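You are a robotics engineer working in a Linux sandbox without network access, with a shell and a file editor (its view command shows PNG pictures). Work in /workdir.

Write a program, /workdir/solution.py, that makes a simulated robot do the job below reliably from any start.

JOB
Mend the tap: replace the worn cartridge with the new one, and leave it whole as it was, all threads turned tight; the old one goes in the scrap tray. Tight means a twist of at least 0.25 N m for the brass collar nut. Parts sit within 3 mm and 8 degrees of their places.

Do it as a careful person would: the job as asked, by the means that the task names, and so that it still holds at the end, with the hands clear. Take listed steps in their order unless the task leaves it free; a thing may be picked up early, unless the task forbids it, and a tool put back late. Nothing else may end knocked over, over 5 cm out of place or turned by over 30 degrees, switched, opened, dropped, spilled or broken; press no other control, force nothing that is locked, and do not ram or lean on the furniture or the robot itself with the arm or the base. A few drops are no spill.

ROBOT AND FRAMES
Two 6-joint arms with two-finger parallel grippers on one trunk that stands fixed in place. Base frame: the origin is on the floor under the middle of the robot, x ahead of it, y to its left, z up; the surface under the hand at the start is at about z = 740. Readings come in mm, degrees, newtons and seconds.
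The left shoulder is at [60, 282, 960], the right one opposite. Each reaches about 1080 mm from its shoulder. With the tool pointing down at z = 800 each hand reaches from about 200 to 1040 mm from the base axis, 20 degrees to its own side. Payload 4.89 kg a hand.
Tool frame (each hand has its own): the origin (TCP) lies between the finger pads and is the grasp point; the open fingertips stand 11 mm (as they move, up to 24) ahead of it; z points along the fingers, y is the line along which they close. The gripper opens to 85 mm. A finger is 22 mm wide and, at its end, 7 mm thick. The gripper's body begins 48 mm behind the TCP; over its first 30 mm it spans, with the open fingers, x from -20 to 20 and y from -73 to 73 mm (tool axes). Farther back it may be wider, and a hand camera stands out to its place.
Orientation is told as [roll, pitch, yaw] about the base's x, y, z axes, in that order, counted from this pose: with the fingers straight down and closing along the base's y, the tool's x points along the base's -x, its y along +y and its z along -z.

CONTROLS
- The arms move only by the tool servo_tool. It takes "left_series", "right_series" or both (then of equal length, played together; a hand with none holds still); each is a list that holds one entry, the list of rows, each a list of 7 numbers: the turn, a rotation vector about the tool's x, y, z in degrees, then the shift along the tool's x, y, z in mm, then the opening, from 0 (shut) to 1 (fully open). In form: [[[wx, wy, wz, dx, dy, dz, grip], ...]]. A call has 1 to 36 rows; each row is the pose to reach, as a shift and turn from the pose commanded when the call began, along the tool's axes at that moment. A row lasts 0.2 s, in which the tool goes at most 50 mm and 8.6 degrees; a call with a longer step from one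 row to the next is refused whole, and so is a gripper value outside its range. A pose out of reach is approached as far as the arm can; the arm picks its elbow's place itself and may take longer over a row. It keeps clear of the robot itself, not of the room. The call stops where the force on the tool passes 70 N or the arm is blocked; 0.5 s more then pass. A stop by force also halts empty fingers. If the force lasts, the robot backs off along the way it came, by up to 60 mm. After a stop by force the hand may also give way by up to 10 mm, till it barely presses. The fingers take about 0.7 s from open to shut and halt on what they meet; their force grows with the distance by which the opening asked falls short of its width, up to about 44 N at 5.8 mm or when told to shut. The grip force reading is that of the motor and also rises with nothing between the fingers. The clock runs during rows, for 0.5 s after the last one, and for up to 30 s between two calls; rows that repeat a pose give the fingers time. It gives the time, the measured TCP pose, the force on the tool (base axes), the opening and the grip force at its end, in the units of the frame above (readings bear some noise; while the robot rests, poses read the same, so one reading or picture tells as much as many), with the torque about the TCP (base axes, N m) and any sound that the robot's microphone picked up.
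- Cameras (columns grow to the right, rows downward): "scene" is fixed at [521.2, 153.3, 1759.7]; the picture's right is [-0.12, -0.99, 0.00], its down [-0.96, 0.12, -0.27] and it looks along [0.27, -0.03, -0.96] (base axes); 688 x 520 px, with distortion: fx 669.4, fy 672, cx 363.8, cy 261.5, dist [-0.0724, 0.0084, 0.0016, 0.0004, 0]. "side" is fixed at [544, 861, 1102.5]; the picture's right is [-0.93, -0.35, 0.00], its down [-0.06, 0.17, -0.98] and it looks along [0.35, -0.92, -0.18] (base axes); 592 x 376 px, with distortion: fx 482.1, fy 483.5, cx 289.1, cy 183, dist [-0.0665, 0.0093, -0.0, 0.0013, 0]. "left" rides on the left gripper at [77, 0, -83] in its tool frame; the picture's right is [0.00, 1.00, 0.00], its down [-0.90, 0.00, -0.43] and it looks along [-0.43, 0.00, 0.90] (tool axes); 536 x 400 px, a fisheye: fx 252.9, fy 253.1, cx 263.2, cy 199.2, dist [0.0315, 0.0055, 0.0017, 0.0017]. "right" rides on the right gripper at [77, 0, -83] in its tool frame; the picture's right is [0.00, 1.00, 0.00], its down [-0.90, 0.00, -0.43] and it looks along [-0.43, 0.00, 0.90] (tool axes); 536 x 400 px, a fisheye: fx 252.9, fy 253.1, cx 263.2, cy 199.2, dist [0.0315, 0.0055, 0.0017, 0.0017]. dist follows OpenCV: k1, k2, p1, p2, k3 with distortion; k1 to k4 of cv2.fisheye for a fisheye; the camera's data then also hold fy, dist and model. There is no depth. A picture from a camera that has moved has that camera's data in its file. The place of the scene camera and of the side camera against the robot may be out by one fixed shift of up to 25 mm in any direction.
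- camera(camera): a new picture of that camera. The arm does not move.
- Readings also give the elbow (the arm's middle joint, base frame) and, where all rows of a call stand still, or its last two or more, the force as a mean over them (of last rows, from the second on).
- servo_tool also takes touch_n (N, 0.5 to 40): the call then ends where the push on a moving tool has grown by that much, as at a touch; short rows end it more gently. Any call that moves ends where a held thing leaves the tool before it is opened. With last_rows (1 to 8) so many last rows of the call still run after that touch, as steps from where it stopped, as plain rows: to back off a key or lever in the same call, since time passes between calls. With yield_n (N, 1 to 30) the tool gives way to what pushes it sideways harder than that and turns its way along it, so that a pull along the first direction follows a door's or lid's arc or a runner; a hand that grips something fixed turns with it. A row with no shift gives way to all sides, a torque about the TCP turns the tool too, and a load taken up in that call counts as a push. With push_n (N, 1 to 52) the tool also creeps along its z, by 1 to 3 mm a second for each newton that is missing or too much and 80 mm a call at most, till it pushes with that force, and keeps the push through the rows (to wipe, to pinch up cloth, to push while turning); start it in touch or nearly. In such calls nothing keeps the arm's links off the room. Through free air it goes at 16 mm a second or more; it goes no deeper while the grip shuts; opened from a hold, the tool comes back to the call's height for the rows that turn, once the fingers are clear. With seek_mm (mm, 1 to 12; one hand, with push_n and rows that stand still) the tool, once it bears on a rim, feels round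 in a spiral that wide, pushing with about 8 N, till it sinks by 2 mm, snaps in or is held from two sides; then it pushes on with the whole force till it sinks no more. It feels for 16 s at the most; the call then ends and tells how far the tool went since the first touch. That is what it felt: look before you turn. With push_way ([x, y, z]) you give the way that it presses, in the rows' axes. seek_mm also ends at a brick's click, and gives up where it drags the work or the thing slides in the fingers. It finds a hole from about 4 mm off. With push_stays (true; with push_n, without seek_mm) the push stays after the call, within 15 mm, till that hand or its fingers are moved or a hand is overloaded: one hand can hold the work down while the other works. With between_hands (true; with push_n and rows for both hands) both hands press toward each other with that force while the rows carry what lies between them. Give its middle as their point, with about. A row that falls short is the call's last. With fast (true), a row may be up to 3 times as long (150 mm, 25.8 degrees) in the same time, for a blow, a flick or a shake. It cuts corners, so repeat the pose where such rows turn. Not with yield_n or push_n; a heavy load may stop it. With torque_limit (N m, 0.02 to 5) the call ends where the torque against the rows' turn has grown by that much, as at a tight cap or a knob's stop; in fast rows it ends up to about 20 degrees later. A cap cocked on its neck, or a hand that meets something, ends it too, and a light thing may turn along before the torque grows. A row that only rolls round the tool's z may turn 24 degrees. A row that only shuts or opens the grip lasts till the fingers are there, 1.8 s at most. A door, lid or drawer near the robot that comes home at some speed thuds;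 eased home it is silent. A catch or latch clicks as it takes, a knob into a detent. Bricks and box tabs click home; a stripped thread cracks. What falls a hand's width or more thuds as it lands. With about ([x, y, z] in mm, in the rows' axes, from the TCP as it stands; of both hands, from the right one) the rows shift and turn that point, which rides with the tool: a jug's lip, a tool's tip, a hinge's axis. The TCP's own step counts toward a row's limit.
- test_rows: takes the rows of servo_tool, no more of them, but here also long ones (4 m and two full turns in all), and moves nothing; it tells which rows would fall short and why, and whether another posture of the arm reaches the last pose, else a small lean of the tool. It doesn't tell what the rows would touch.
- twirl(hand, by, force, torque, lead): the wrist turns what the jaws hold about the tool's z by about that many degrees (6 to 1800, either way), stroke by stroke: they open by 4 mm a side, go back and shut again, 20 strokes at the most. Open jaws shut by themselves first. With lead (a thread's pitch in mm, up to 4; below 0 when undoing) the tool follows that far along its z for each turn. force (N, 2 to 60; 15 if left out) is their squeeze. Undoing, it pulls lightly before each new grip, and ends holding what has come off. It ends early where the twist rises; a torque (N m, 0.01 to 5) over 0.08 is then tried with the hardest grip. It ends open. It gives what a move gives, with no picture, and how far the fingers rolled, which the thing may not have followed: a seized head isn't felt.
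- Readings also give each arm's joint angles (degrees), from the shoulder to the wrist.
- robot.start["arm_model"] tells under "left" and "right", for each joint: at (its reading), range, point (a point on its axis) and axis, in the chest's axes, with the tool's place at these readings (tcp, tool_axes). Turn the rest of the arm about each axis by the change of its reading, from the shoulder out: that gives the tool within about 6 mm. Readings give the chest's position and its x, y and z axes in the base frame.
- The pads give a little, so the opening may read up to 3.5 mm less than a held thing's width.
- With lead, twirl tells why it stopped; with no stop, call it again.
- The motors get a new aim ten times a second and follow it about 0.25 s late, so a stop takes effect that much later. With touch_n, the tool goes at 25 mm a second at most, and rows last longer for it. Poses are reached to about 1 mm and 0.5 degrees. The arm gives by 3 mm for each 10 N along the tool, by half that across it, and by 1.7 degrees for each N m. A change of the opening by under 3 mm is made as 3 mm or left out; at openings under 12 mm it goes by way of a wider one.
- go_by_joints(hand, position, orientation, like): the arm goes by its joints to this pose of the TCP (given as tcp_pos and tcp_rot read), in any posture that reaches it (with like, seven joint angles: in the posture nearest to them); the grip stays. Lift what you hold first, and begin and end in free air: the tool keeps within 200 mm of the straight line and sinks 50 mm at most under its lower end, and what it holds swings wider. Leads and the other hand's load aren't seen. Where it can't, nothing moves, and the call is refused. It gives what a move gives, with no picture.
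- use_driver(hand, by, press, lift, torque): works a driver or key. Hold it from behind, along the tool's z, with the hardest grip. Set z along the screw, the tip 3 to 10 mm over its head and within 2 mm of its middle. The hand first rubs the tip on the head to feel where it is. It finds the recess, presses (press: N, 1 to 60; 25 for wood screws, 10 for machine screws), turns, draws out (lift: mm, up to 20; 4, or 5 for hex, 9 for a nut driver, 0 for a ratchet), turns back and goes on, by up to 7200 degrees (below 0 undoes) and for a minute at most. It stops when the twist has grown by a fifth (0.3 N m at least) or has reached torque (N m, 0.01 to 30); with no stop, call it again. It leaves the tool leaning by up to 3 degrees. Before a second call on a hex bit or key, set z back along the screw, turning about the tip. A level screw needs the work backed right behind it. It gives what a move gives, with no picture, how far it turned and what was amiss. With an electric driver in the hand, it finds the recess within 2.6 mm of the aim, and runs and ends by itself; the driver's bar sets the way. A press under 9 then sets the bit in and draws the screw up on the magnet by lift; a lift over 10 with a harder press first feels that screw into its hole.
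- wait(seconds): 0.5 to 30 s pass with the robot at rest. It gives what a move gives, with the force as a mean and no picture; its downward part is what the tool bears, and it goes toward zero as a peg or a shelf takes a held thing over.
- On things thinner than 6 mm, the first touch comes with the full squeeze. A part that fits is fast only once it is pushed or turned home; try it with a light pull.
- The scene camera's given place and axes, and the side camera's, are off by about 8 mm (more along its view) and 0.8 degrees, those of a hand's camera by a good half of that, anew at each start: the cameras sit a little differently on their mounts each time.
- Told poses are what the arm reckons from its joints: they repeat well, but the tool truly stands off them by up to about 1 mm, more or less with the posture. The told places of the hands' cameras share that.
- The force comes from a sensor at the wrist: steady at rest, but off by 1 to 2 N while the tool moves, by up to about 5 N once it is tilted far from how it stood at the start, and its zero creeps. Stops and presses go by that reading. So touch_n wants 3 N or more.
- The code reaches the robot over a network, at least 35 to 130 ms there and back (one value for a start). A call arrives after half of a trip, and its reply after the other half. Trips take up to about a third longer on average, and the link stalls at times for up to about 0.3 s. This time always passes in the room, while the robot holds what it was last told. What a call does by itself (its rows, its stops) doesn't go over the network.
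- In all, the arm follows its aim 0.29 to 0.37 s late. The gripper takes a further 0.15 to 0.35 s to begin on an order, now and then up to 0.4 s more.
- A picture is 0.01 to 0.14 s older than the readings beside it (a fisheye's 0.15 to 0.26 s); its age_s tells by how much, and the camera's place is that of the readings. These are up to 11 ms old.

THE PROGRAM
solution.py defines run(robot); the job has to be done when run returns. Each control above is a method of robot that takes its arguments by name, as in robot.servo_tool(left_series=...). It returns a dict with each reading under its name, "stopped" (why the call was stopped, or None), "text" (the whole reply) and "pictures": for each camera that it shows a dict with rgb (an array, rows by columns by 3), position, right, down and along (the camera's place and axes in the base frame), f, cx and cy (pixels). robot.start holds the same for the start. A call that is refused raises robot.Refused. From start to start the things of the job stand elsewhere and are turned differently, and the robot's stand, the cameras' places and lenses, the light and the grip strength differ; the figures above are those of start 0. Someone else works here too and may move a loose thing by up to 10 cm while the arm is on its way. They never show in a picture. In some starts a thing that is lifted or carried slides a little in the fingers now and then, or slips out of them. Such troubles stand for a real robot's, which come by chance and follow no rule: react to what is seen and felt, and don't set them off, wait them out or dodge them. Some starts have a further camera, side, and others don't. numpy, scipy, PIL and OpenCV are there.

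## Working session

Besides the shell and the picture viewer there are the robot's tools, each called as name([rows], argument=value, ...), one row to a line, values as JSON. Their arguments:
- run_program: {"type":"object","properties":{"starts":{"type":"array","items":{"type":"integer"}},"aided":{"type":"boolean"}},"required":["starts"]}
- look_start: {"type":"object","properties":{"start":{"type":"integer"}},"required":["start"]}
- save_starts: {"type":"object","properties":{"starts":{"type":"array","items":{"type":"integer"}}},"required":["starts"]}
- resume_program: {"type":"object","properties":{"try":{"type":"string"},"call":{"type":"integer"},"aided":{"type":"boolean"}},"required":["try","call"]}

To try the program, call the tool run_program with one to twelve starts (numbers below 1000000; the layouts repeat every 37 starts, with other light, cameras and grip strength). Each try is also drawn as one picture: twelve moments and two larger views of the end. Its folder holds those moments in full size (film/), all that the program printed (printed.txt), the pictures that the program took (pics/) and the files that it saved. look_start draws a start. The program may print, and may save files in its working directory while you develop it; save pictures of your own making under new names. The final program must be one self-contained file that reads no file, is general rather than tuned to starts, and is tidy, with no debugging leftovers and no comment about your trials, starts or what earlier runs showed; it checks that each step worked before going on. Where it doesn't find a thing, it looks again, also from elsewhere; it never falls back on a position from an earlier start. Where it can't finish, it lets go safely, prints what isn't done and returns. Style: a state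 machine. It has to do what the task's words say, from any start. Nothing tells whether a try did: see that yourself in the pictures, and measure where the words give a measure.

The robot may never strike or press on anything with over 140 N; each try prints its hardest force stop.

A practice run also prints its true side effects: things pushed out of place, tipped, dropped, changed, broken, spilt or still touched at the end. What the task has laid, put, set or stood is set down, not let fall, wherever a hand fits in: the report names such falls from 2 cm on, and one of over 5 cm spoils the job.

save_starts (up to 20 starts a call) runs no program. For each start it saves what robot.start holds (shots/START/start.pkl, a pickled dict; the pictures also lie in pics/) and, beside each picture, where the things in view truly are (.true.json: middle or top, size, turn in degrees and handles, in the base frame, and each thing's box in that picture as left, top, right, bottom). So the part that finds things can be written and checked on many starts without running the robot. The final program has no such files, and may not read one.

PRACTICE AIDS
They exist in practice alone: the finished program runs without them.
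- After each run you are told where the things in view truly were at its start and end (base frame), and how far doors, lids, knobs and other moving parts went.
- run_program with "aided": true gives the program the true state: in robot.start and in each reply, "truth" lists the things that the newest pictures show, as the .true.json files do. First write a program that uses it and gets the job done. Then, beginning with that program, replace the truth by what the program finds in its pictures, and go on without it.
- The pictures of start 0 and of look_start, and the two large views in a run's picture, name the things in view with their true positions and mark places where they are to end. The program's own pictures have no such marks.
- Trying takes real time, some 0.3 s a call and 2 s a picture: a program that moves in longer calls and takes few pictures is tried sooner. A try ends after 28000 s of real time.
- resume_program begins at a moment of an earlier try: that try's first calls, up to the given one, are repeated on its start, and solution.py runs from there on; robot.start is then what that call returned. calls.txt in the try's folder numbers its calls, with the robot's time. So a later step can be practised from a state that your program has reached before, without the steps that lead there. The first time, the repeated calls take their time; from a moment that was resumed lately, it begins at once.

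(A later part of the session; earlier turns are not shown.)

```bash
cd /workdir && ls && cat build.sh && cat src/00_head.py && cat src/10_vision.py
```

```text
build.sh
exp1.py
exp10.py
exp2.py
exp3.py
exp4.py
exp5.py
exp6.py
exp7.py
exp8.py
exp9.py
lg
lib0.py
lib1.py
mont.py
pics
runs
shots
solution.py
src
start0
tmp
#!/bin/bash
cd /workdir
if [ "$1" = final ]; then cat src/[0-3]*.py > solution.py; else cat src/[0-3]*.py src/90_dev.py $1 > solution.py; fi
python3 -c "import ast;ast.parse(open('solution.py').read())"; wc -l solution.py
"""Mend a mixer tap: strip it, swap its cartridge and build it up again.

Lengths are in mm, angles in degrees, forces in N.  The frame of a thing stands on
its foot with z up; its spout, handle or lug points along -x.  A hand of the same
yaw thus closes across that feature and has its camera on that side.
"""
import math
from dataclasses import dataclass
from enum import Enum, auto

import cv2
import numpy as np
from scipy.optimize import least_squares
from scipy.spatial.transform import Rotation

BENCH_Z = 740.0             # rough height of the bench; a touch on the tap gives the true one
TRAVEL_HEIGHT = 186.0       # of the hand over the bench; all that it holds then clears the tap
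CAMERA_ARM = 77.0           # how far a hand's camera stands out from the hand's axis
FULL_OPENING = 85.0
UP = np.array([0.0, 0.0, 1.0])


def rotation(axes, angles):
    return Rotation.from_euler(axes, angles, degrees=True).as_matrix()


def wrap(angle, period=360.0):
    return (angle + period / 2) % period - period / 2


def heading(yaw):
    return np.array([math.cos(math.radians(yaw)), math.sin(math.radians(yaw))])


def bearing(vector):
    return math.degrees(math.atan2(vector[1], vector[0]))


def at(xy, z):
    return np.array([xy[0], xy[1], z], float)


def length(vectors):
    return np.linalg.norm(vectors, axis=-1)


def ramp(values, low, high):
    return np.clip((values - low) / (high - low), 0.0, 1.0)


# ---------------------------------------------------------------------------- seeing

def colour_classes(image):
    """How much each pixel is of each colour (0 to 1), judged against the green bench."""
    red, green, blue = cv2.split(image)
    on_bench = (green > 1.02 * np.maximum(red, blue)) & (green > 30)
    bench = np.median(image[on_bench] if on_bench.any() else image.reshape(-1, 3), axis=0)
    red, green, blue = cv2.split((image / np.maximum(bench, 1) + 0.05).astype(np.float32))
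    redness, blueness = np.log(red / green), np.log(blue / green)
    classes = {
        "red": ramp(redness, 0.6, 1.1) * ramp(redness + blueness, 0.3, 0.7),
        "blue": ramp(blueness, 0.2, 0.45) * ramp(blueness - redness, 0.1, 0.4),
        "brass": ramp(-blueness, 0.15, 0.45) * ramp(redness, 0.15, 0.3) * ramp(-redness, -1.3, -1.0),
    }
    classes["warm"] = ramp(redness, 0.08, 0.2) * (1 - classes["red"])
    classes["white"] = classes["warm"] * ramp(green, 0.6, 1.1)
    classes["grey"] = classes["warm"] * (1 - classes["brass"])
    classes["bench"] = (1 - ramp(redness, 0.08, 0.2)) * (1 - classes["blue"]) * ramp(green, 0.08, 0.2)
    classes["not red"] = 1 - classes["red"]
    classes["not brass"] = 1 - classes["brass"]
    return classes


class View:
    """A picture and its camera; trim corrects the camera's told place (mm) and axes (degrees)."""

    def __init__(self, picture, trim=np.zeros(6)):
        self.picture = picture
        self.image = cv2.GaussianBlur(np.asarray(picture["rgb"], np.float32), (0, 0), 0.7)
        self.classes = colour_classes(self.image)
        self.set_trim(trim)

    def set_trim(self, trim):
        told = np.column_stack([self.picture[axis] for axis in ("right", "down", "along")])
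        self.position = np.asarray(self.picture["position"]) + told @ trim[:3]
        self.axes = told @ Rotation.from_rotvec(trim[3:], degrees=True).as_matrix()

    def project(self, points):
        """The pixels (column, row) of points of the base frame."""
        lens = self.picture
        local = (points - self.position) @ self.axes
        depth = np.maximum(local[..., 2], 1e-3)
        x, y = local[..., 0] / depth, local[..., 1] / depth
        radius = np.hypot(x, y) + 1e-9
        k = list(lens.get("dist", ())) + [0.0] * 5
        if lens.get("model") == "fisheye":
            angle = np.arctan(radius)
            scale = angle * np.polyval([k[3], k[2], k[1], k[0], 1], angle ** 2) / radius
            x, y = x * scale, y * scale
        else:
            r2 = np.minimum(radius ** 2, 2.0)
            scale = np.polyval([k[4], k[1], k[0], 1], r2)
            x, y = (x * scale + 2 * k[2] * x * y + k[3] * (r2 + 2 * x * x),
                    y * scale + 2 * k[3] * x * y + k[2] * (r2 + 2 * y * y))
        return np.stack([lens["cx"] + lens["f"] * x, lens["cy"] + lens.get("fy", lens["f"]) * y], -1)

    def colour_at(self, colour, points):
        return sample(self.classes[colour], self.project(points))


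def sample(image, pixels):
    """The image's values at a two-dimensional array of pixels; 0 outside of it."""
    return cv2.remap(image, pixels.astype(np.float32), None, cv2.INTER_LINEAR)


def grid(centre, reach, step, z=0.0):
    """Points of a level square about centre."""
    ticks = step * np.arange(-round(reach / step), round(reach / step) + 1)
    x, y = np.meshgrid(centre[0] + ticks, centre[1] + ticks)
    return np.dstack([x, y, np.full(x.shape, z)])


def disc(inner, outer, x0=0.0, y0=0.0):
    return lambda x, y: (np.hypot(x - x0, y - y0) >= inner) & (np.hypot(x - x0, y - y0) <= outer)


def strip(start, end, half_width, y0=0.0):
    return lambda x, y: (x >= start) & (x <= end) & (abs(y - y0) <= half_width)


def border(half_x, half_y, width):
    return lambda x, y: abs(np.maximum(abs(x) - half_x, abs(y) - half_y) - width / 2) <= width / 2


@dataclass
class Look:
    """What a thing looks like: level patches (height, shape, colour) within a radius."""
    radius: float
    period: float           # the turn after which it looks the same; 0 if it is round
    patches: list


@dataclass
class Sighting:
    xy: np.ndarray
    yaw: float = 0.0
    score: float = 0.0


TAP_LOOK = Look(125, 360, [
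    (6, strip(-52, 52, 67), "warm"), (62, strip(-117, -65, 10), "warm"), (145, strip(-80, 15, 9), "warm"),
    (0, strip(60, 72, 75), "bench"), (0, strip(-72, -60, 75), "bench"),
    (0, strip(-60, 60, 6, 81), "bench"), (0, strip(-60, 60, 6, -81), "bench")])
TRAY_LOOK = Look(115, 180, [(14, strip(-68, 68, 53), "red"), (14, border(73, 58, 12), "not red")])
LEVER_LOOK = Look(12, 360, [
    (23, disc(0, 2, 4, 4), "red"), (23, disc(0, 2, 4, -4), "blue"), (23, disc(3.5, 6, 4, 4), "not red")])
DOME_LOOK = Look(42, 0, [(28, disc(15, 24), "grey"), (18, disc(31, 40), "bench")])
RING_LOOK = Look(28, 0, [(7, disc(13, 17), "red"), (5, disc(0, 9), "not red"), (5, disc(20, 26), "not red")])
NUT_LOOK = Look(38, 0, [(17, disc(14, 24), "brass"), (10, disc(28, 36), "bench"), (10, disc(0, 8), "not brass")])
NEW_LOOK = Look(42, 0, [(28, disc(12, 19), "blue"), (51, disc(0, 12), "white"), (25, disc(28, 40), "bench")])
WORN_LOOK = Look(38, 0, [(40, disc(0, 16), "warm"), (68, disc(0, 5), "brass"), (30, disc(25, 36), "bench")])


def match(view, look, centre, reach, step, foot_z, yaws=None, shun=()):
    """The best place of a look within reach of centre, outside the circles (xy, radius) to shun."""
    places = grid(centre, reach + look.radius, step)
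    maps = [view.colour_at(colour, places + UP * (foot_z + height)) for height, _, colour in look.patches]
    allowed = np.abs(places[..., :2] - centre).max(axis=-1) <= reach
    for xy, radius in shun:
        allowed &= length(places[..., :2] - xy) > radius
    if yaws is None:
        yaws = np.arange(0, look.period or 1, 7.5)
    best = Sighting(np.array(centre, float))
    for yaw in yaws:
        local = grid((0, 0), look.radius, step) @ rotation("z", yaw)
        score = allowed.astype(np.float32)
        for shares, (_, shape, _) in zip(maps, look.patches):
            kernel = shape(local[..., 0], local[..., 1]).astype(np.float32)
            score *= np.maximum(cv2.filter2D(shares, -1, kernel / kernel.sum()), 0)
        peak = np.unravel_index(score.argmax(), score.shape)
        mean = float(score[peak]) ** (1 / len(maps))
        if mean > best.score:
            best = Sighting(places[peak][:2], wrap(yaw), mean)
    return best


def arc(radius, z, start=0.0, end=360.0, x0=0.0, y0=0.0):
    """An edge: rows of a point and a second point just beside it, about 1 mm apart."""
    count = max(12, round(radius * math.radians(end - start)))
    angles = np.radians(np.linspace(start, end, count, endpoint=False))[:, None] + [0.0, 0.01]
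    return np.dstack([x0 + radius * np.cos(angles), y0 + radius * np.sin(angles), np.full(angles.shape, z)])


def line(start, end, spacing=1.0):
    start, end = np.array(start, float), np.array(end, float)
    shares = np.linspace(0, 1, round(length(end - start) / spacing))[:, None] + [0.0, 0.001]
    return start + shares[..., None] * (end - start)


def outline(half_x, half_y, z, spacing):
    x, y = 0.8 * half_x, 0.8 * half_y
    return np.vstack([line((side * half_x, -y, z), (side * half_x, y, z), spacing) for side in (-1, 1)]
                     + [line((-x, side * half_y, z), (x, side * half_y, z), spacing) for side in (-1, 1)])


def edge_normals(view, edges):
    pixels = view.project(edges)
    tangents = pixels[:, 1] - pixels[:, 0]
    return pixels[:, 0], tangents[:, ::-1] * [1, -1] / length(tangents)[:, None]


def contrast(view, pixels, normals):
    return length(sample(view.image, pixels + 0.6 * normals) - sample(view.image, pixels - 0.6 * normals))


def trace(view, placed, start, spread, reaches=(4.0, 2.5, 1.5)):
    """Fit the edges placed(values) to the picture, from start +- spread.

    Gives the values and the share of the edges that the picture bears out.
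    """
    start = values = np.array(start, float)
    for reach in reaches:
        pixels, normals = edge_normals(view, placed(values))
        steps = np.arange(-reach, reach + 0.01, 0.1)
        strength = contrast(view, pixels[:, None] + steps[:, None] * normals[:, None], normals[:, None])
        best = (strength * (1 - 0.3 * (steps / reach) ** 2)).argmax(axis=1)
        found = pixels + steps[best, None] * normals
        weights = ramp(strength[np.arange(len(best)), best], 3, 15) * (abs(steps[best]) < reach - 0.15)

        def misses(trial):
            return ((view.project(placed(trial)[:, 0]) - found) * normals).sum(axis=1)

        values = least_squares(lambda trial: np.r_[weights * misses(trial), 0.5 * (trial - start) / spread],
                               values, loss="cauchy", f_scale=reach / 3).x
    return values, float(np.mean((weights > 0.3) & (abs(misses(values)) < 0.8)))


def trace_upright(view, edges, guess, foot_z, turn=20.0):
    """Sharpen the sighting of a thing that stands upright at a known height."""
    def placed(values):
        return edges @ rotation("z", values[2]).T + at(values[:2], foot_z)

    values, share = trace(view, placed, [*guess.xy, guess.yaw], np.array([3.0, 3.0, turn]))
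    return Sighting(values[:2], values[2], share)


def lug_sighting(view, xy, foot_z):
    """The yaw of the upright new cartridge, from the white lug that stands out of its shoulder."""
    angles = np.radians(np.arange(360.0))[:, None]
    radii = np.array([18.0, 19.0, 20.0])
    rim = np.dstack([xy[0] - radii * np.cos(angles), xy[1] - radii * np.sin(angles), np.full((360, 3), foot_z + 36)])
    whiteness = view.colour_at("white", rim).mean(axis=1)

    def sector(start, end):
        return np.mean([np.roll(whiteness, -shift) for shift in range(start, end + 1)], axis=0)

    scores = (sector(-5, 5) + sector(-11, 11)) / 2 - np.maximum(sector(-28, -16), sector(16, 28))
    return Sighting(xy, wrap(float(scores.argmax())), float(scores.max()))


def fit_trim(views, marks):
    """The camera trim under which the marks, one fixed point as each view placed it, agree."""
    pixels = [view.project(mark) for view, mark in zip(views, marks)]

    def misses(values):
        for view in views:
            view.set_trim(values[:6])
        seen = [view.project(at(values[6:], marks[0][2])) for view in views]
        return np.r_[np.ravel(np.subtract(seen, pixels)) / 0.3, values[:3] / 4.0, values[3:6] / 0.4]

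    values = least_squares(misses, np.r_[np.zeros(6), np.mean(marks, axis=0)[:2]]).x
    worst = 0.3 * abs(misses(values)[:-6]).max()
    return values[:6], values[6:], worst


PLATE_EDGES = outline(55, 70, 6, 2.0)
DOT_EDGES = np.vstack([arc(2, 23, x0=4, y0=side) for side in (-4, 4)])
DOME_EDGES = np.vstack([arc(14, 31.5), arc(27, 19)])
RING_EDGES = np.vstack([arc(13, 8), arc(17.5, 8)])
NUT_EDGES = np.vstack([arc(13.3, 17), arc(24.2, 17)])
CARTRIDGE_EDGES = np.vstack([arc(17.5, 36), arc(12.5, 51)])
```

```bash
cd /workdir && cat src/20_arm.py
```

```text
# ---------------------------------------------------------------------------- moving

class Dropped(Exception):
    """The hand has lost what it held."""


class Stuck(Exception):
    """The job cannot go on."""


def pose_at(xy, z, yaw, lean=0.0):
    """A pose with the fingers down, leaning away from the camera's side."""
    return np.array([xy[0], xy[1], z, 0.0, -lean, yaw])


def tool_axes(pose):
    return rotation("xyz", pose[3:]) @ np.diag([-1.0, 1.0, -1.0])


class Arm:
    """One arm.  Poses are [x, y, z, roll, pitch, yaw]; aim is the one last commanded."""

    def __init__(self, robot, side):
        self.robot, self.side = robot, side
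        self.pivot = np.add(robot.start["chest position"], robot.start["arm_model"][side]["point"][0])
        self.trim = np.zeros(6)
        self.opening = FULL_OPENING
        self.held_width = None
        self.read(robot.start)
        self.aim = self.pose

    def read(self, reply):
        self.joints = reply[f"{self.side}_joint angles"]
        self.width = reply[f"{self.side}_width"]
        self.torque = reply[f"{self.side}_torque"]
        self.stopped = reply.get("stopped") or ""
        self.pose = np.r_[reply[f"{self.side}_tcp_pos"], reply[f"{self.side}_tcp_rot"]]
        wound = self.joints[6] - self.joints[0]
        self.pose[5] = wound + wrap(self.pose[5] - wound)

    def azimuth(self, xy):
        return bearing(xy - self.pivot[:2])

    def spare_reach(self, xy, z, lean=0.0):
        """By how much the stretched arm would reach beyond a place."""
        cos, sin = heading(lean)
        rise = z + 242 * cos - 100 * sin - self.pivot[2]
        ahead = math.sqrt(814 ** 2 - rise ** 2) + 100 * cos + 242 * sin
        return math.hypot(ahead, 134) - length(xy - self.pivot[:2])

    def nearest(self, xy, z, lean=0.0):
        return xy + min(0.0, self.spare_reach(xy, z, lean)) * heading(self.azimuth(xy))

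    def play(self, poses, **guard):
        axes = tool_axes(self.aim)
        rows = [np.r_[Rotation.from_matrix(axes.T @ tool_axes(pose)).as_rotvec(degrees=True),
                      (pose[:3] - self.aim[:3]) @ axes, self.opening / FULL_OPENING].tolist() for pose in poses]
        self.read(self.robot.servo_tool(**{f"{self.side}_series": [rows]}, **guard))
        way = poses[-1] - self.aim
        if not self.stopped:
            self.aim = poses[-1]
        elif "row's line" in self.stopped and way.any():
            self.aim = self.aim + way * ((self.pose - self.aim) @ way) / (way @ way)
        else:
            self.aim = self.pose
        self.check_hold()

    def check_hold(self):
        if self.held_width and (self.width < self.held_width - 5 or "left the tool" in self.stopped):
            self.held_width = None
            raise Dropped

    def move(self, goal, step=40.0, turn=8.0, **guard):
        """Go straight to a pose; tells whether nothing stopped the hand."""
        way = goal - self.aim
        count = max(1, math.ceil(length(way[:3]) / step), math.ceil(length(way[3:]) / turn))
        poses = np.linspace(self.aim, goal, count + 1)[1:]
        batch = 36 if length(way[3:]) < 170 else min(36, int(170 / turn))
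        for first in range(0, count, batch):
            self.play(poses[first:first + batch], **guard)
            if self.stopped:
                return False
        return True

    def move_to_height(self, z, step=40.0, **guard):
        return self.move(np.r_[self.aim[:2], z, self.aim[3:]], step, **guard)

    def feel_down(self, z, force=5.0, step=2.0):
        """Sink to z or until the hand bears on something with that force; gives the height reached."""
        self.move_to_height(z, step, touch_n=force)
        return self.pose[2]

    def travel(self, xy, z, yaw, lean=0.0):
        """Rise to z, then go over a place, or as near to it as the arm reaches."""
        goals = [pose_at(self.nearest(xy, z, lean), z, yaw, lean)]
        if self.aim[2] < z - 1:
            goals.insert(0, np.r_[self.nearest(self.aim[:2], z, -self.aim[4]), z, self.aim[3:]])
        for goal in goals:
            if not self.move(goal):
                raise Stuck(f"the {self.side} arm met something on its way")

    def settle(self):
        """Command the aim outright, which rids it of the errors that relative moves gather."""
        self.read(self.robot.go_by_joints(hand=self.side, position=self.aim[:3].tolist(),
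                                          orientation=wrap(self.aim[3:]).tolist(), like=list(self.joints)))
        self.check_hold()

    def park(self):
        self.travel(self.pivot[:2] + [320, math.copysign(60, self.pivot[1])], self.pivot[2] + 120, 0.0)

    def open_to(self, opening):
        self.opening, self.held_width = opening, None
        self.play([self.aim])

    def grip(self, width):
        """Shut the fingers; tells whether they hold something of that width."""
        self.open_to(0.0)
        if abs(self.width - width) < 3:
            self.held_width = width
        return self.held_width is not None

    def twirl(self, **settings):
        self.held_width = None
        self.read(self.robot.twirl(hand=self.side, **settings))
        self.aim = self.pose
        self.opening = min(self.width, FULL_OPENING)

    def look(self):
        self.play([self.aim])
        return View(self.robot.camera(camera=self.side)["pictures"][self.side], self.trim)

    def look_down_at(self, xy, z, yaw=None):
        yaw = self.azimuth(xy) if yaw is None else yaw
        self.travel(xy + CAMERA_ARM * heading(yaw), z, yaw)
        return self.look()
```

```bash
cd /workdir && cat src/30_job.py
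```

```text
# ---------------------------------------------------------------------------- the job

class Place(Enum):
    TAP = "on the tap"
    BENCH = "on the bench"
    TRAY = "in the scrap tray"
    HAND = "in the hand"


class State(Enum):
    SURVEY = auto()
    GAUGE = auto()
    CHOOSE = auto()
    TAKE_OFF = auto()
    LAY_DOWN = auto()
    SCRAP = auto()
    CHECK_SCRAP = auto()
    PICK_UP = auto()
    FIT = auto()
    TIGHTEN = auto()
    CHECK_SEAT = auto()
    RECOVER = auto()
    WITHDRAW = auto()
    END = auto()


@dataclass(eq=False)
class Part:
    name: str
    look: Look
    edges: np.ndarray
    seat: float             # height of its foot over the bench when it sits on the tap
    height: float
    extent: float           # radius of the room that it takes
    width: float            # where it is gripped
    hold: float             # height of the hand over its foot when it is gripped
    feeler: float           # opening at which the fingertips bear on its top
    push: float             # force that takes it home
    place: Place = Place.TAP
    xy: np.ndarray = None
    yaw: float = 0.0
    twist: float = 0.0      # the hand's yaw less its own, while it is held
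    home_z: float = None    # the height of its foot as felt before it came off


FINGERTIP = 23.6            # how far the nearly shut fingertips stand ahead of the hand's pose
NUT_PITCH = 1.5
NUT_TORQUE = 0.6
STROKE = 300.0              # turn of the wrist with one grip on the nut


class Repair:
    def __init__(self, robot):
        self.robot = robot
        self.arms = [Arm(robot, side) for side in ("left", "right")]
        self.arm = self.fitter = self.arms[0]
        self.bench_z = BENCH_Z
        self.lever = Part("lever", LEVER_LOOK, DOT_EDGES, 121, 23, 85, 44.0, 25.0, 20, 35)
        self.dome = Part("dome cover", DOME_LOOK, DOME_EDGES, 88, 31, 27, 54.0, 24.0, 30, 35)
        self.ring = Part("stop ring", RING_LOOK, RING_EDGES, 105, 8, 17, 33.6, 24.5, 28, 6)
        self.nut = Part("collar nut", NUT_LOOK, NUT_EDGES, 88, 17, 24, 48.4, 24.0, 34, 6)
        self.worn = Part("worn cartridge", WORN_LOOK, CARTRIDGE_EDGES, 66, 70, 21, 25.0, 62.5, 0, 35)
        self.new = Part("new cartridge", NEW_LOOK, CARTRIDGE_EDGES, 66, 70, 21, 25.0, 62.5, 0, 35, Place.BENCH)
        covers = [self.lever, self.dome, self.ring, self.nut]
        self.parts = covers + [self.worn, self.new]
        self.plan = ([(part, Place.BENCH) for part in covers] + [(self.worn, Place.TRAY), (self.new, Place.TAP)]
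                     + [(part, Place.TAP) for part in reversed(covers)])
        self.part, self.goal = self.plan[0]
        self.attempts = 0

    @property
    def travel_z(self):
        return self.bench_z + TRAVEL_HEIGHT

    def run(self):
        handlers = {
            State.SURVEY: self.survey, State.GAUGE: self.gauge, State.CHOOSE: self.choose,
            State.TAKE_OFF: self.take_off, State.LAY_DOWN: self.lay_down, State.SCRAP: self.scrap,
            State.CHECK_SCRAP: self.check_scrap, State.PICK_UP: self.pick_up, State.FIT: self.fit,
            State.TIGHTEN: self.tighten, State.CHECK_SEAT: self.check_seat, State.RECOVER: self.recover,
            State.WITHDRAW: self.withdraw,
        }
        state = State.SURVEY
        while state is not State.END:
            try:
                state = handlers[state]()
            except Dropped:
                print(f"The {self.part.name} slipped out of the fingers.")
                state = State.RECOVER
            except (Stuck, self.robot.Refused) as trouble:
                print(f"Cannot go on: {trouble}.")
                state = State.END if state is State.WITHDRAW else State.WITHDRAW
        for part, goal in self.plan:
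            print(f"Not done: {part.name} to be put {goal.value}.")
        if not self.plan:
            print("The tap is mended.")

    # ------------------------------------------------------------------------ states

    def survey(self):
        """Find the tap, the tray and the new cartridge roughly, with the arms out of the picture."""
        for arm in self.arms:
            arm.park()
        self.scene = View(self.robot.camera(camera="scene")["pictures"]["scene"])
        middle = np.array([700.0, 0.0])
        self.tap = match(self.scene, TAP_LOOK, middle, 650, 5, BENCH_Z, np.arange(-60, 61, 5))
        self.tray = match(self.scene, TRAY_LOOK, middle, 650, 6, BENCH_Z)
        self.new.xy = match(self.scene, NEW_LOOK, middle, 650, 2.5, BENCH_Z).xy
        self.arm = self.fitter = max(self.arms, key=lambda arm: arm.spare_reach(self.tap.xy, self.travel_z))
        return State.GAUGE

    def gauge(self):
        """Measure the tap, and with it the hand's camera, on the two dots of the lever."""
        arm, foot_z = self.arm, BENCH_Z + self.lever.seat
        views = [arm.look_down_at(self.tap.xy, self.travel_z + 100, self.tap.yaw)]
        tap = match(views[0], TAP_LOOK, self.tap.xy, 80, 2.5, BENCH_Z, self.tap.yaw + np.arange(-14, 15, 2))
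        hub = match(views[0], LEVER_LOOK, tap.xy, 25, 0.7, foot_z, [tap.yaw])
        views.append(arm.look_down_at(hub.xy, self.travel_z, tap.yaw))
        for turn in (-100, 100, 0):
            arm.travel(hub.xy, self.travel_z, tap.yaw + turn)
            views.append(arm.look())
        marks = []
        for view in views:
            dots = trace_upright(view, DOT_EDGES, match(view, LEVER_LOOK, hub.xy, 30, 0.5, foot_z, [tap.yaw]), foot_z)
            marks.append(at(dots.xy + 4 * heading(dots.yaw), foot_z + self.lever.height))
        arm.trim, mark, worst = fit_trim(views, marks)
        tap.xy = mark - 4 * heading(tap.yaw)
        tap.yaw = trace_upright(views[0], PLATE_EDGES, tap, BENCH_Z).yaw
        tap.xy = mark - 4 * heading(tap.yaw)
        shift = tap.xy - self.tap.xy
        self.scene.position += at(shift, 0)
        self.tap, self.tray.xy, self.new.xy = tap, self.tray.xy + shift, self.new.xy + shift
        return State.CHOOSE

    def choose(self):
        """Pick the next state from where the part in turn is and where it has to go."""
        if not self.plan:
            return State.WITHDRAW
        self.part, self.goal = self.plan[0]
        self.attempts += 1
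        if self.attempts > 16:
            raise Stuck(f"the {self.part.name} will not go {self.goal.value}")
        if self.part.place is not Place.HAND:
            return State.TAKE_OFF if self.part.place is Place.TAP else State.PICK_UP
        if self.goal is Place.TRAY and self.arm is self.scrapper():
            return State.SCRAP
        if self.goal is Place.TAP and self.arm is self.fitter:
            return State.FIT
        return State.LAY_DOWN

    def take_off(self):
        """Pull the part off the tap; the nut is unscrewed first."""
        arm, part = self.use(self.fitter), self.part
        foot_z = self.feel_foot(5.0)
        if part.home_z is None:
            part.home_z = foot_z
        arm.move_to_height(arm.aim[2] + 3)
        arm.open_to(part.width + 20)
        arm.feel_down(foot_z + part.hold, 8.0, 5.0)
        if not arm.grip(part.width) or (part is self.nut and not self.unscrew()):
            arm.open_to(part.width + 20)
            return State.CHOOSE
        part.place, part.twist = Place.HAND, 0.0
        if not arm.move_to_height(min(arm.aim[2] + 30, self.travel_z), 3.0):
            raise Stuck(f"the {part.name} does not come off")
        return State.CHOOSE

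    def lay_down(self):
        """Set the part on a bare spot of the bench, in reach of the arm that needs it next."""
        arm, part = self.arm, self.part
        spot = self.bare_spot([arm, self.scrapper() if self.goal is Place.TRAY else self.fitter])
        arm.travel(spot, self.travel_z, self.tap.yaw + part.twist)
        arm.settle()
        self.set_down(self.bench_z + part.hold)
        return self.step_done() if self.goal is Place.BENCH else State.CHOOSE

    def scrap(self):
        """Stand the worn cartridge in the tray, leaning the hand if the tray is far."""
        arm, part = self.arm, self.part
        self.find_tray()
        if arm is not self.scrapper():
            return State.CHOOSE
        xy, z, lean = self.tray_pose(arm)
        arm.travel(xy, self.travel_z, arm.azimuth(xy), lean)
        arm.move(pose_at(xy, z + 35, arm.aim[5], lean))
        if length(match(arm.look(), TRAY_LOOK, self.tray.xy, 130, 3, self.bench_z).xy - self.tray.xy) > 20:
            return State.CHOOSE
        self.set_down(z)
        return State.CHECK_SCRAP

    def check_scrap(self):
        view = self.find_tray()
        floor = grid((0, 0), 56, 2)[8:-8] @ rotation("z", self.tray.yaw).T + at(self.tray.xy, self.bench_z + 20)
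        if view.colour_at("not red", floor).mean() < 0.06:
            return State.CHOOSE
        self.part.place = Place.TRAY
        return self.step_done()

    def pick_up(self):
        """Find the part on the bench and take it, with a last look that it is still there."""
        part = self.part
        z = self.bench_z + part.hold
        arm = self.use(self.picker(part))
        self.find(part)
        if arm is not self.picker(part):
            return State.CHOOSE
        if not arm.trim.any():
            self.trim_camera(part)
        yaw, opening = self.choose_grip(part)
        arm.opening = opening
        arm.travel(part.xy, self.travel_z, yaw)
        arm.settle()
        arm.move(pose_at(part.xy, self.bench_z + part.height + FINGERTIP + 10, yaw))
        if length(match(arm.look(), part.look, part.xy, 40, 1, self.bench_z).xy - part.xy) > 8:
            return State.CHOOSE
        if arm.feel_down(z, 5.0, 4.0) > z + 2.5 or not arm.grip(part.width):
            arm.open_to(opening)
            return State.CHOOSE
        part.place, part.twist = Place.HAND, wrap(yaw - part.yaw)
        if self.room_from_tap(part.xy) < part.width + 5:
            arm.move(arm.aim + np.r_[25 * self.way_from_spout(part.xy), 1.5, 0, 0, 0], 5.0)
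        arm.move_to_height(z + 15, 5.0)
        return State.CHOOSE

    def fit(self):
        """Lower the part onto the tap, feeling round if it catches, and push it home."""
        arm, part = self.arm, self.part
        yaw = self.tap.yaw + part.twist
        home = self.home_z(part) + part.hold
        arm.travel(self.tap.xy, self.travel_z, yaw)
        arm.settle()
        arm.look()
        entered = {self.new: 26, self.nut: 9, self.ring: 3, self.dome: 8, self.lever: 11}[part]
        for dx, dy in ((0, 0), (1.5, 0), (-1.5, 0), (0, 1.5), (0, -1.5), (3, 0), (-3, 0)):
            xy = self.tap.xy + dx * heading(yaw) + dy * heading(yaw + 90)
            arm.move(pose_at(xy, arm.aim[2], yaw))
            if arm.feel_down(home - 4, 6.0, 2.5) < home + entered:
                break
            arm.move_to_height(arm.aim[2] + 4)
        else:
            return State.LAY_DOWN
        if part.push > 10:
            arm.feel_down(home - 14, part.push, 1.5)
        arm.open_to(part.width + 20)
        part.place = Place.TAP
        return State.TIGHTEN if part is self.nut else State.CHECK_SEAT

    def tighten(self):
        arm = self.arm
        for _ in range(4):
            arm.twirl(by=1800, force=30, lead=NUT_PITCH, torque=NUT_TORQUE)
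            if arm.stopped:
                break
        return State.CHECK_SEAT

    def check_seat(self):
        """Press on the part's top: it has to sit as deep as it did at first."""
        part = self.part
        foot_z = self.feel_foot(5.0)
        if part.push > 10:
            self.arm.feel_down(self.arm.aim[2] - 30, part.push, 1.5)
            foot_z = self.feel_foot(5.0)
        return self.step_done() if abs(foot_z - self.home_z(part)) < 1.5 else State.CHOOSE

    def recover(self):
        """Work out where a part that slipped has gone."""
        arm, part = self.arm, self.part
        part.xy, part.yaw = arm.pose[:2], arm.pose[5] - part.twist
        arm.open_to(part.width + 20)
        part.place = Place.TAP if length(part.xy - self.tap.xy) < 10 else Place.BENCH
        if part.place is Place.BENCH and self.goal is Place.TRAY:
            return State.CHECK_SCRAP
        return State.CHOOSE

    def withdraw(self):
        """Put down what is still held and take the hands clear."""
        if self.arm.held_width:
            self.arm.feel_down(self.bench_z + self.part.hold - 3, 5.0, 4.0)
            self.arm.open_to(self.part.width + 20)
        self.arm.park()
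        return State.END

    # ------------------------------------------------------------------------ handling

    def step_done(self):
        self.plan.pop(0)
        self.attempts = 0
        return State.CHOOSE

    def use(self, arm):
        if arm is not self.arm:
            self.arm.park()
            self.arm = arm
        return arm

    def picker(self, part):
        """The arm that takes a part from the bench: the one that needs it, if it reaches."""
        wanted = self.scrapper() if self.goal is Place.TRAY else self.fitter
        z = self.bench_z + part.height + FINGERTIP + 10
        if wanted.spare_reach(part.xy, z) > 0:
            return wanted
        return max(self.arms, key=lambda arm: arm.spare_reach(part.xy, z))

    def scrapper(self):
        """The arm that puts the worn cartridge in the tray."""
        if self.tray_pose(self.fitter)[2] <= 14:
            return self.fitter
        return min(self.arms, key=lambda arm: self.tray_pose(arm)[2])

    def tray_pose(self, arm):
        """Place, height and least lean of a hand that stands the worn cartridge in the tray."""
        outward = heading(arm.azimuth(self.tray.xy))
        far = arm.spare_reach(self.tray.xy, self.bench_z + self.worn.hold + 45) < 0
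        for lean in range(0, 31, 2):
            cos, sin = heading(lean)
            xy = self.tray.xy - (15 * far + self.worn.hold * sin) * outward
            z = self.bench_z + 4 + self.worn.hold * cos + 17.5 * sin
            if arm.spare_reach(xy, z + 35, lean) > 0:
                break
        return xy, z, lean

    def home_z(self, part):
        return (self.worn if part is self.new else part).home_z

    def feel_foot(self, force):
        """Touch the top of the part on the tap with the fingertips; gives the height of its foot."""
        arm, part = self.arm, self.part
        above = part.height + FINGERTIP
        arm.travel(self.tap.xy, self.travel_z, self.tap.yaw)
        arm.settle()
        arm.open_to(part.feeler)
        return arm.feel_down(self.bench_z + part.seat + above - 6, force) - above

    def unscrew(self):
        """Turn the gripped nut back under a light pull until it comes away; tells whether it did."""
        arm, z = self.arm, self.arm.aim[2]
        middle = arm.azimuth(self.tap.xy)
        for _ in range(8):
            z += NUT_PITCH * (middle + STROKE / 2 - arm.aim[5]) / 360
            arm.move(pose_at(self.tap.xy, z + 2, middle + STROKE / 2), turn=20.0, torque_limit=2.5)
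            if arm.move_to_height(z + 10, 2.0, touch_n=12):
                return True
            arm.open_to(self.nut.width + 12)
            arm.move(pose_at(self.tap.xy, z, middle - STROKE / 2), turn=20.0)
            if not arm.grip(self.nut.width):
                break
        return False

    def set_down(self, z):
        """Lower the held part until it stands, which is due with the hand at z, and let go."""
        arm, part = self.arm, self.part
        arm.move_to_height(z + 18, 25.0)
        arm.feel_down(z - 8, 4.0)
        arm.open_to(part.width + 20)
        part.place, part.xy, part.yaw = Place.BENCH, arm.pose[:2], arm.pose[5] - part.twist
        arm.move_to_height(arm.aim[2] + 35)

    def bare_spot(self, arms):
        places = grid(self.tap.xy, 500, 5, self.bench_z)
        xy = places[..., :2]
        bare = cv2.medianBlur((self.scene.colour_at("bench", places) > 0.5).astype(np.uint8), 3)
        room = 5 * cv2.distanceTransform(bare, cv2.DIST_L2, 5)
        taken = [(self.tap.xy, 110), (self.tray.xy, 130)]
        taken += [(part.xy, part.extent + 25) for part in self.parts if part.place is Place.BENCH]
        for centre, radius in taken:
            room = np.minimum(room, length(xy - centre) - radius)
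        spare = np.min([arm.spare_reach(xy, self.travel_z) for arm in arms], axis=0)
        cost = length(xy - self.tap.xy) + 20 * np.maximum(75 - room, 0) + 5 * np.maximum(90 - spare, 0)
        return xy[np.unravel_index(cost.argmin(), cost.shape)]

    def room_from_tap(self, xy):
        """How far places are from the tap's body and spout."""
        along, across = (xy - self.tap.xy) @ heading(self.tap.yaw), (xy - self.tap.xy) @ heading(self.tap.yaw + 90)
        from_spout = np.hypot(np.maximum(abs(along + 60) - 60, 0), np.maximum(abs(across) - 14, 0))
        return np.minimum(from_spout, np.hypot(along, across) - 45)

    def way_from_spout(self, xy):
        return max((heading(yaw) for yaw in range(0, 360, 15)), key=lambda way: self.room_from_tap(xy + 25 * way))

    def choose_grip(self, part):
        """The hand's yaw and opening for a part on the bench: fingers clear of the tap, wrist at ease."""
        ahead = self.arm.azimuth(part.xy)
        opening = part.width + (22 if self.room_from_tap(part.xy) > 40 else 12)
        fingers = np.array([(x, side * (opening / 2 + y), 0) for x in (-11, 0, 11) for y in (0, 8, 16)
                            for side in (-1, 1)])

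        def cost(twist):
            yaw = wrap(part.yaw + twist)
            room = self.room_from_tap(part.xy + (fingers @ rotation("z", yaw).T)[:, :2]).min()
            return 100 * max(0, 10 - room) + 10 * max(0, abs(yaw - ahead) - 125) + abs(twist)

        return wrap(part.yaw + min(range(-110, 111, 5), key=cost)), opening

    # ------------------------------------------------------------------------ finding

    def find_tray(self):
        arm = self.arm
        aside = heading(arm.azimuth(self.tray.xy) + 90)
        view = arm.look_down_at(self.tray.xy + (110 * aside if arm.held_width else 0), self.travel_z)
        self.tray = match(view, TRAY_LOOK, self.tray.xy, 160, 3, self.bench_z)
        return view

    def find(self, part):
        for _ in range(3):
            view = self.arm.look_down_at(part.xy, self.travel_z)
            shun = [(other.xy, 30) for other in self.parts if other.place is Place.BENCH and other is not part]
            seen = match(view, part.look, part.xy, 130, 1, self.bench_z, shun=shun + [(self.tap.xy, 60)])
            moved = length(seen.xy - part.xy)
            part.xy = seen.xy
            if moved < 25:
                break
        traced = trace_upright(view, part.edges, match(view, part.look, seen.xy, 3, 0.4, self.bench_z), self.bench_z)
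        part.xy = traced.xy
        if part is self.lever:
            part.yaw = traced.yaw
        if part is self.new:
            part.yaw = lug_sighting(view, part.xy, self.bench_z).yaw

    def trim_camera(self, part):
        """Trim the camera of the helping arm on a part, seen from three sides."""
        arm, views, marks = self.arm, [], []
        for turn in (-110, 110, 0):
            view = arm.look_down_at(part.xy, self.travel_z, arm.azimuth(part.xy) + turn)
            seen = trace_upright(view, part.edges, match(view, part.look, part.xy, 30, 1, self.bench_z), self.bench_z)
            views.append(view)
            marks.append(at(seen.xy, self.bench_z + part.edges[..., 2].mean()))
        arm.trim, part.xy, _ = fit_trim(views, marks)


def run(robot):
    Repair(robot).run()
```

```bash
cd /workdir && cat src/90_dev.py; cat exp10.py; cat lg; cat tmp/dv.py; cat tmp/slides.py; nproc; free -g
```

```text
# ======================================================================= DEV ONLY
import pickle, time, sys
np.set_printoptions(suppress=True, precision=2, linewidth=200)
_DEV = {'job': None, 'n': 0, 'truth': [], 'state': '', 'log': open('log.txt', 'w')}
_NAMES = {'lever': 'chrome tap lever', 'dome cover': 'chrome dome cover', 'stop ring': 'red stop ring', 'collar nut': 'brass collar nut', 'worn cartridge': 'worn cartridge', 'new cartridge': 'new cartridge'}
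def L(*a):
    print(*a, file=_DEV['log'], flush=True)
def _true(part):
    for t in _DEV['truth']:
        if t['name'] == _NAMES[part.name]:
            yaw = t['yaw'] + 90; c = np.array(t['centre'][:2], float)
            c = c + heading(yaw) * {'lever': 31.5, 'worn cartridge': 1.5, 'new cartridge': 1.5}.get(part.name, 0)
            return c, t['foot_top_z'][0], wrap(yaw), t['tilt']
class _Proxy:
    def __init__(s, r): s.r = r; s.start = r.start; s.Refused = r.Refused; s.last = None
    def __getattr__(s, name):
        def call(**kw):
            _DEV['n'] += 1
            o = getattr(s.r, name)(**kw); job = _DEV['job']
            if 'truth' in o: _DEV['truth'] = o['truth']
            side = kw.get('hand') or kw.get('camera') or ('left' if 'left_series' in kw else 'right')
            f = sys._getframe(1); who = []
            while f and len(who) < 8:
                if f.f_code.co_name not in ('play', 'move', 'move_to_height', 'wrapped', 'run', '<module>') and f.f_code.co_filename == call.__code__.co_filename: who.append(f.f_code.co_name)
                f = f.f_back
            tr = _true(job.part)
            if name == 'camera':
                who += ['dev', 'dev']; p = dict(o['pictures'][side]); tag = '%03d_%s_%s' % (_DEV['n'], who[1] if who[0] == 'look' and who[1] != 'look_down_at' else who[min(2, len(who) - 1)], job.part.name.split()[0])
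                p['rgb'] = cv2.imencode('.png', p['rgb'])[1]
                pickle.dump(dict(pic=p, pose=job.arm.pose, trim=job.arm.trim, truth=o.get('truth'), tr=tr, twist=job.part.twist, xy=job.part.xy, tap=getattr(job, 'tap', None) and (job.tap.xy, job.tap.yaw)), open(tag + '.pkl', 'wb'))
                L('   PIC', tag, tr or ''); return o
            p = np.array(o[side + '_tcp_pos']); r = np.array(o[side + '_tcp_rot'])
            rel = ''
            if tr:
                d = tr[0] - p[:2]; rel = '| part x%.1f y%.1f h%.1f yaw%.0f tilt%d foot%d' % (d @ heading(r[2]), d @ heading(r[2] + 90), p[2] - tr[1], wrap(tr[2] - r[2]), tr[3], tr[1])
            ex = {k: v for k, v in o.items() if not k.startswith(('left', 'right', 'chest', 'text', 'truth', 'pictures', 'stopped', 'time'))}
            g = {k: v for k, v in kw.items() if k in ('touch_n', 'torque_limit', 'push_n', 'by')}
            L('%3d t%.0f %s %s' % (_DEV['n'], o['time'], side[0], '<'.join(who[:2])), g or '', p.round(1), r.round(1), 'F', np.round(o[side + '_ft_force'], 0).astype(int), 'Tz', o[side + '_torque'][2], 'w', o[side + '_width'], rel, (o.get('stopped') or '').replace('the force on the tool changed by as much as was asked', 'TOUCH').split('; the commanded')[0][:150], ex or '')
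            return o
        return call
def _wrapf(name):
    f = globals()[name]
    def wrapped(*a, **k):
        r = f(*a, **k); L('     ', name, [n for n, v in globals().items() if len(a) > 1 and v is a[1]], r); return r
    globals()[name] = wrapped
for _n in ('match', 'trace_upright', 'lug_sighting', 'fit_trim'):
    if _n in globals(): _wrapf(_n)
def _wrapm(name, state):
    f = getattr(Repair, name)
    def wrapped(s, *a, **k):
        if state and name != 'choose':
            L('==', name.upper(), s.part.name); _DEV['state'] += ' ' + name + ('(%s)' % s.part.name.split()[0] if name in ('take_off', 'pick_up') else '')
        r = f(s, *a, **k)
        if not state: L('     ', name, r)
        if name == 'gauge': L('   TAP', s.tap)
        if name in ('take_off', 'pick_up') and s.arm.held_width and DEV_PICS: s.arm.look()
        return r
    setattr(Repair, name, wrapped)
for _s in State:
    if _s is not State.END: _wrapm(_s.name.lower(), True)
for _n in ('feel_foot', 'choose_grip', 'bare_spot', 'held_pose'):
    if hasattr(Repair, _n): _wrapm(_n, False)
DEV_PICS = True
def run(robot):
    t0 = time.time()
    job = _DEV['job'] = Repair(_Proxy(robot))
    try: job.run()
    finally: print(_DEV['state'][-600:]); print('real %.0f' % (time.time() - t0))

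DEV_PICS=False
def run(robot):
    import random
    job=_DEV['job']=Repair(_Proxy(robot)); job.survey(); job.gauge(); arm=job.arm
    rnd=random.Random(int(abs(robot.start['left_tcp_pos'][0])*10))
    for part in job.parts:
        job.part=part; job.goal=Place.BENCH
        if part is job.new:
            if arm.spare_reach(part.xy,850)<10: break
            job.pick_up(); a,b=part.xy,job.tap.xy
        else:
            job.take_off(); a,b=job.tap.xy,(job.bare_spot([arm]) if part is not job.worn else arm.nearest(job.tray.xy,926))
        if not arm.held_width: print('no hold',part.name); break
        arm.travel(a,926,job.tap.yaw); arm.held_width=None
        n=math.ceil(length(b-a)/40); poses=np.linspace(arm.aim,pose_at(b,926,job.tap.yaw),n+1)[1:]
        k=rnd.randint(0,n); poses=[arm.aim]*2+list(poses); ax=tool_axes(arm.aim)
        rows=[[0,0,0,*((p[:3]-arm.aim[:3])@ax).tolist(),(part.width+8)/85 if i>=k else 0] for i,p in enumerate(poses)]
        arm.read(job.robot.servo_tool(**{arm.side+'_series':[rows]})); arm.aim=arm.pose; arm.open_to(85); robot.wait(seconds=2)
        arm.look(); tr=_true(part)
        if not tr: arm.park(); job.robot.camera(camera='scene'); tr=_true(part)
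        if not tr: print(part.name,'LOST'); part.place=Place.TRAY; continue
        part.place,part.xy=Place.BENCH,tr[0]
        arm.look_down_at(part.xy,926); tr=_true(part) or tr
        d=tr[0]-job.tap.xy
        L('DROP',part.name.split()[0],'%d/%d'%(k,n),'at %d,%d'%(d@heading(job.tap.yaw),d@heading(job.tap.yaw+90)),'tilt',tr[3],'foot',tr[1],'spare %d'%arm.spare_reach(tr[0],790),'n',_DEV['n'])
    arm.park(); job.robot.camera(camera='scene')
#!/bin/bash
# lg dir from-pattern nlines [grep -v pattern]
awk -v p="$2" '$0~p{f=1} f' runs/$1/log.txt | grep -v "${4:- look\|settle\|PIC\|travel<}" | sed 's/np.float64//g; s/array//g; s/Sighting//; s/stopped in row [0-9]* (\w* hand): //; s/\(\.[0-9][0-9]\)[0-9]\+/\1/g; s/  */ /g' | cut -c1-${W:-230} | head -$3
import glob,pickle,re,sys,time
exec(''.join(open(f).read() for f in sorted(glob.glob('src/[0-3]*.py'))))
np.set_printoptions(suppress=True,precision=2,linewidth=200)
def load(f):
    d=pickle.load(open(f,'rb')); d['pic']['rgb']=cv2.imdecode(d['pic']['rgb'],1); d['v']=View(d['pic'],d['trim'] if 'fisheye'==d['pic'].get('model') else np.zeros(6)); d['f']=f; return d
def ortho(v,xy,z,yaw,half,s,cls=None):
    P=grid((0,0),half,1/s)@rotation('z',yaw).T+at(xy,z)
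    if cls: return cv2.cvtColor((v.colour_at(cls,P)*255).astype(np.uint8),cv2.COLOR_GRAY2BGR)
    return sample(v.picture['rgb'][...,::-1].copy(),v.project(P))
def tile(ims,cols,out='tmp/a.png',labels=None):
    ims=[np.ascontiguousarray(i) for i in ims]
    if labels:
        for i,l in zip(ims,labels): cv2.putText(i,l,(2,12),0,0.42,(0,255,255),1)
    while len(ims)%cols: ims.append(ims[0]*0)
    cv2.imwrite(out,np.vstack([np.hstack(ims[i:i+cols]) for i in range(0,len(ims),cols)]))
import sys,re
for d in sys.argv[1:]:
    prev=None; st=''
    for l in open(d+'/log.txt'):
        if l.startswith('=='): st=l.strip()
        m=re.match(r'\s*(\d+) t(\d+) (\w) (\S+).*?\[\s*([-\d.]+)\s+([-\d.]+)\s+([-\d.]+)\s*\].* w ([\d.]+) \| part x([-\d.]+) y([-\d.]+) h([-\d.]+) yaw([-\d]+) tilt(\d+) foot(-?\d+)(.*)',l)
        if not m: continue
        w,x,y,h,yaw,tilt,foot=map(float,m.groups()[7:14]); who=m.group(4)
        if 'open_to<grip' in who: prev=(x,y,h,yaw,tilt,foot,w); continue
        if 'open_to' in who or 'twirl' in who: prev=None
        if prev is None: continue
        cur=(x,y,h,yaw,tilt,foot,w)
        if abs(x-prev[0])>1.6 or abs(h-prev[2])>1.6 or abs((yaw-prev[3]+180)%360-180)>2 or abs(tilt-prev[4])>2:
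            print(d[5:],st,m.group(1),who,prev,'->',cur,m.group(15)[:70])
        prev=cur if w>5 else None
2
               total        used        free      shared  buff/cache   available
Mem:               3           0           3           0           0           3
Swap:              0           0           0
```

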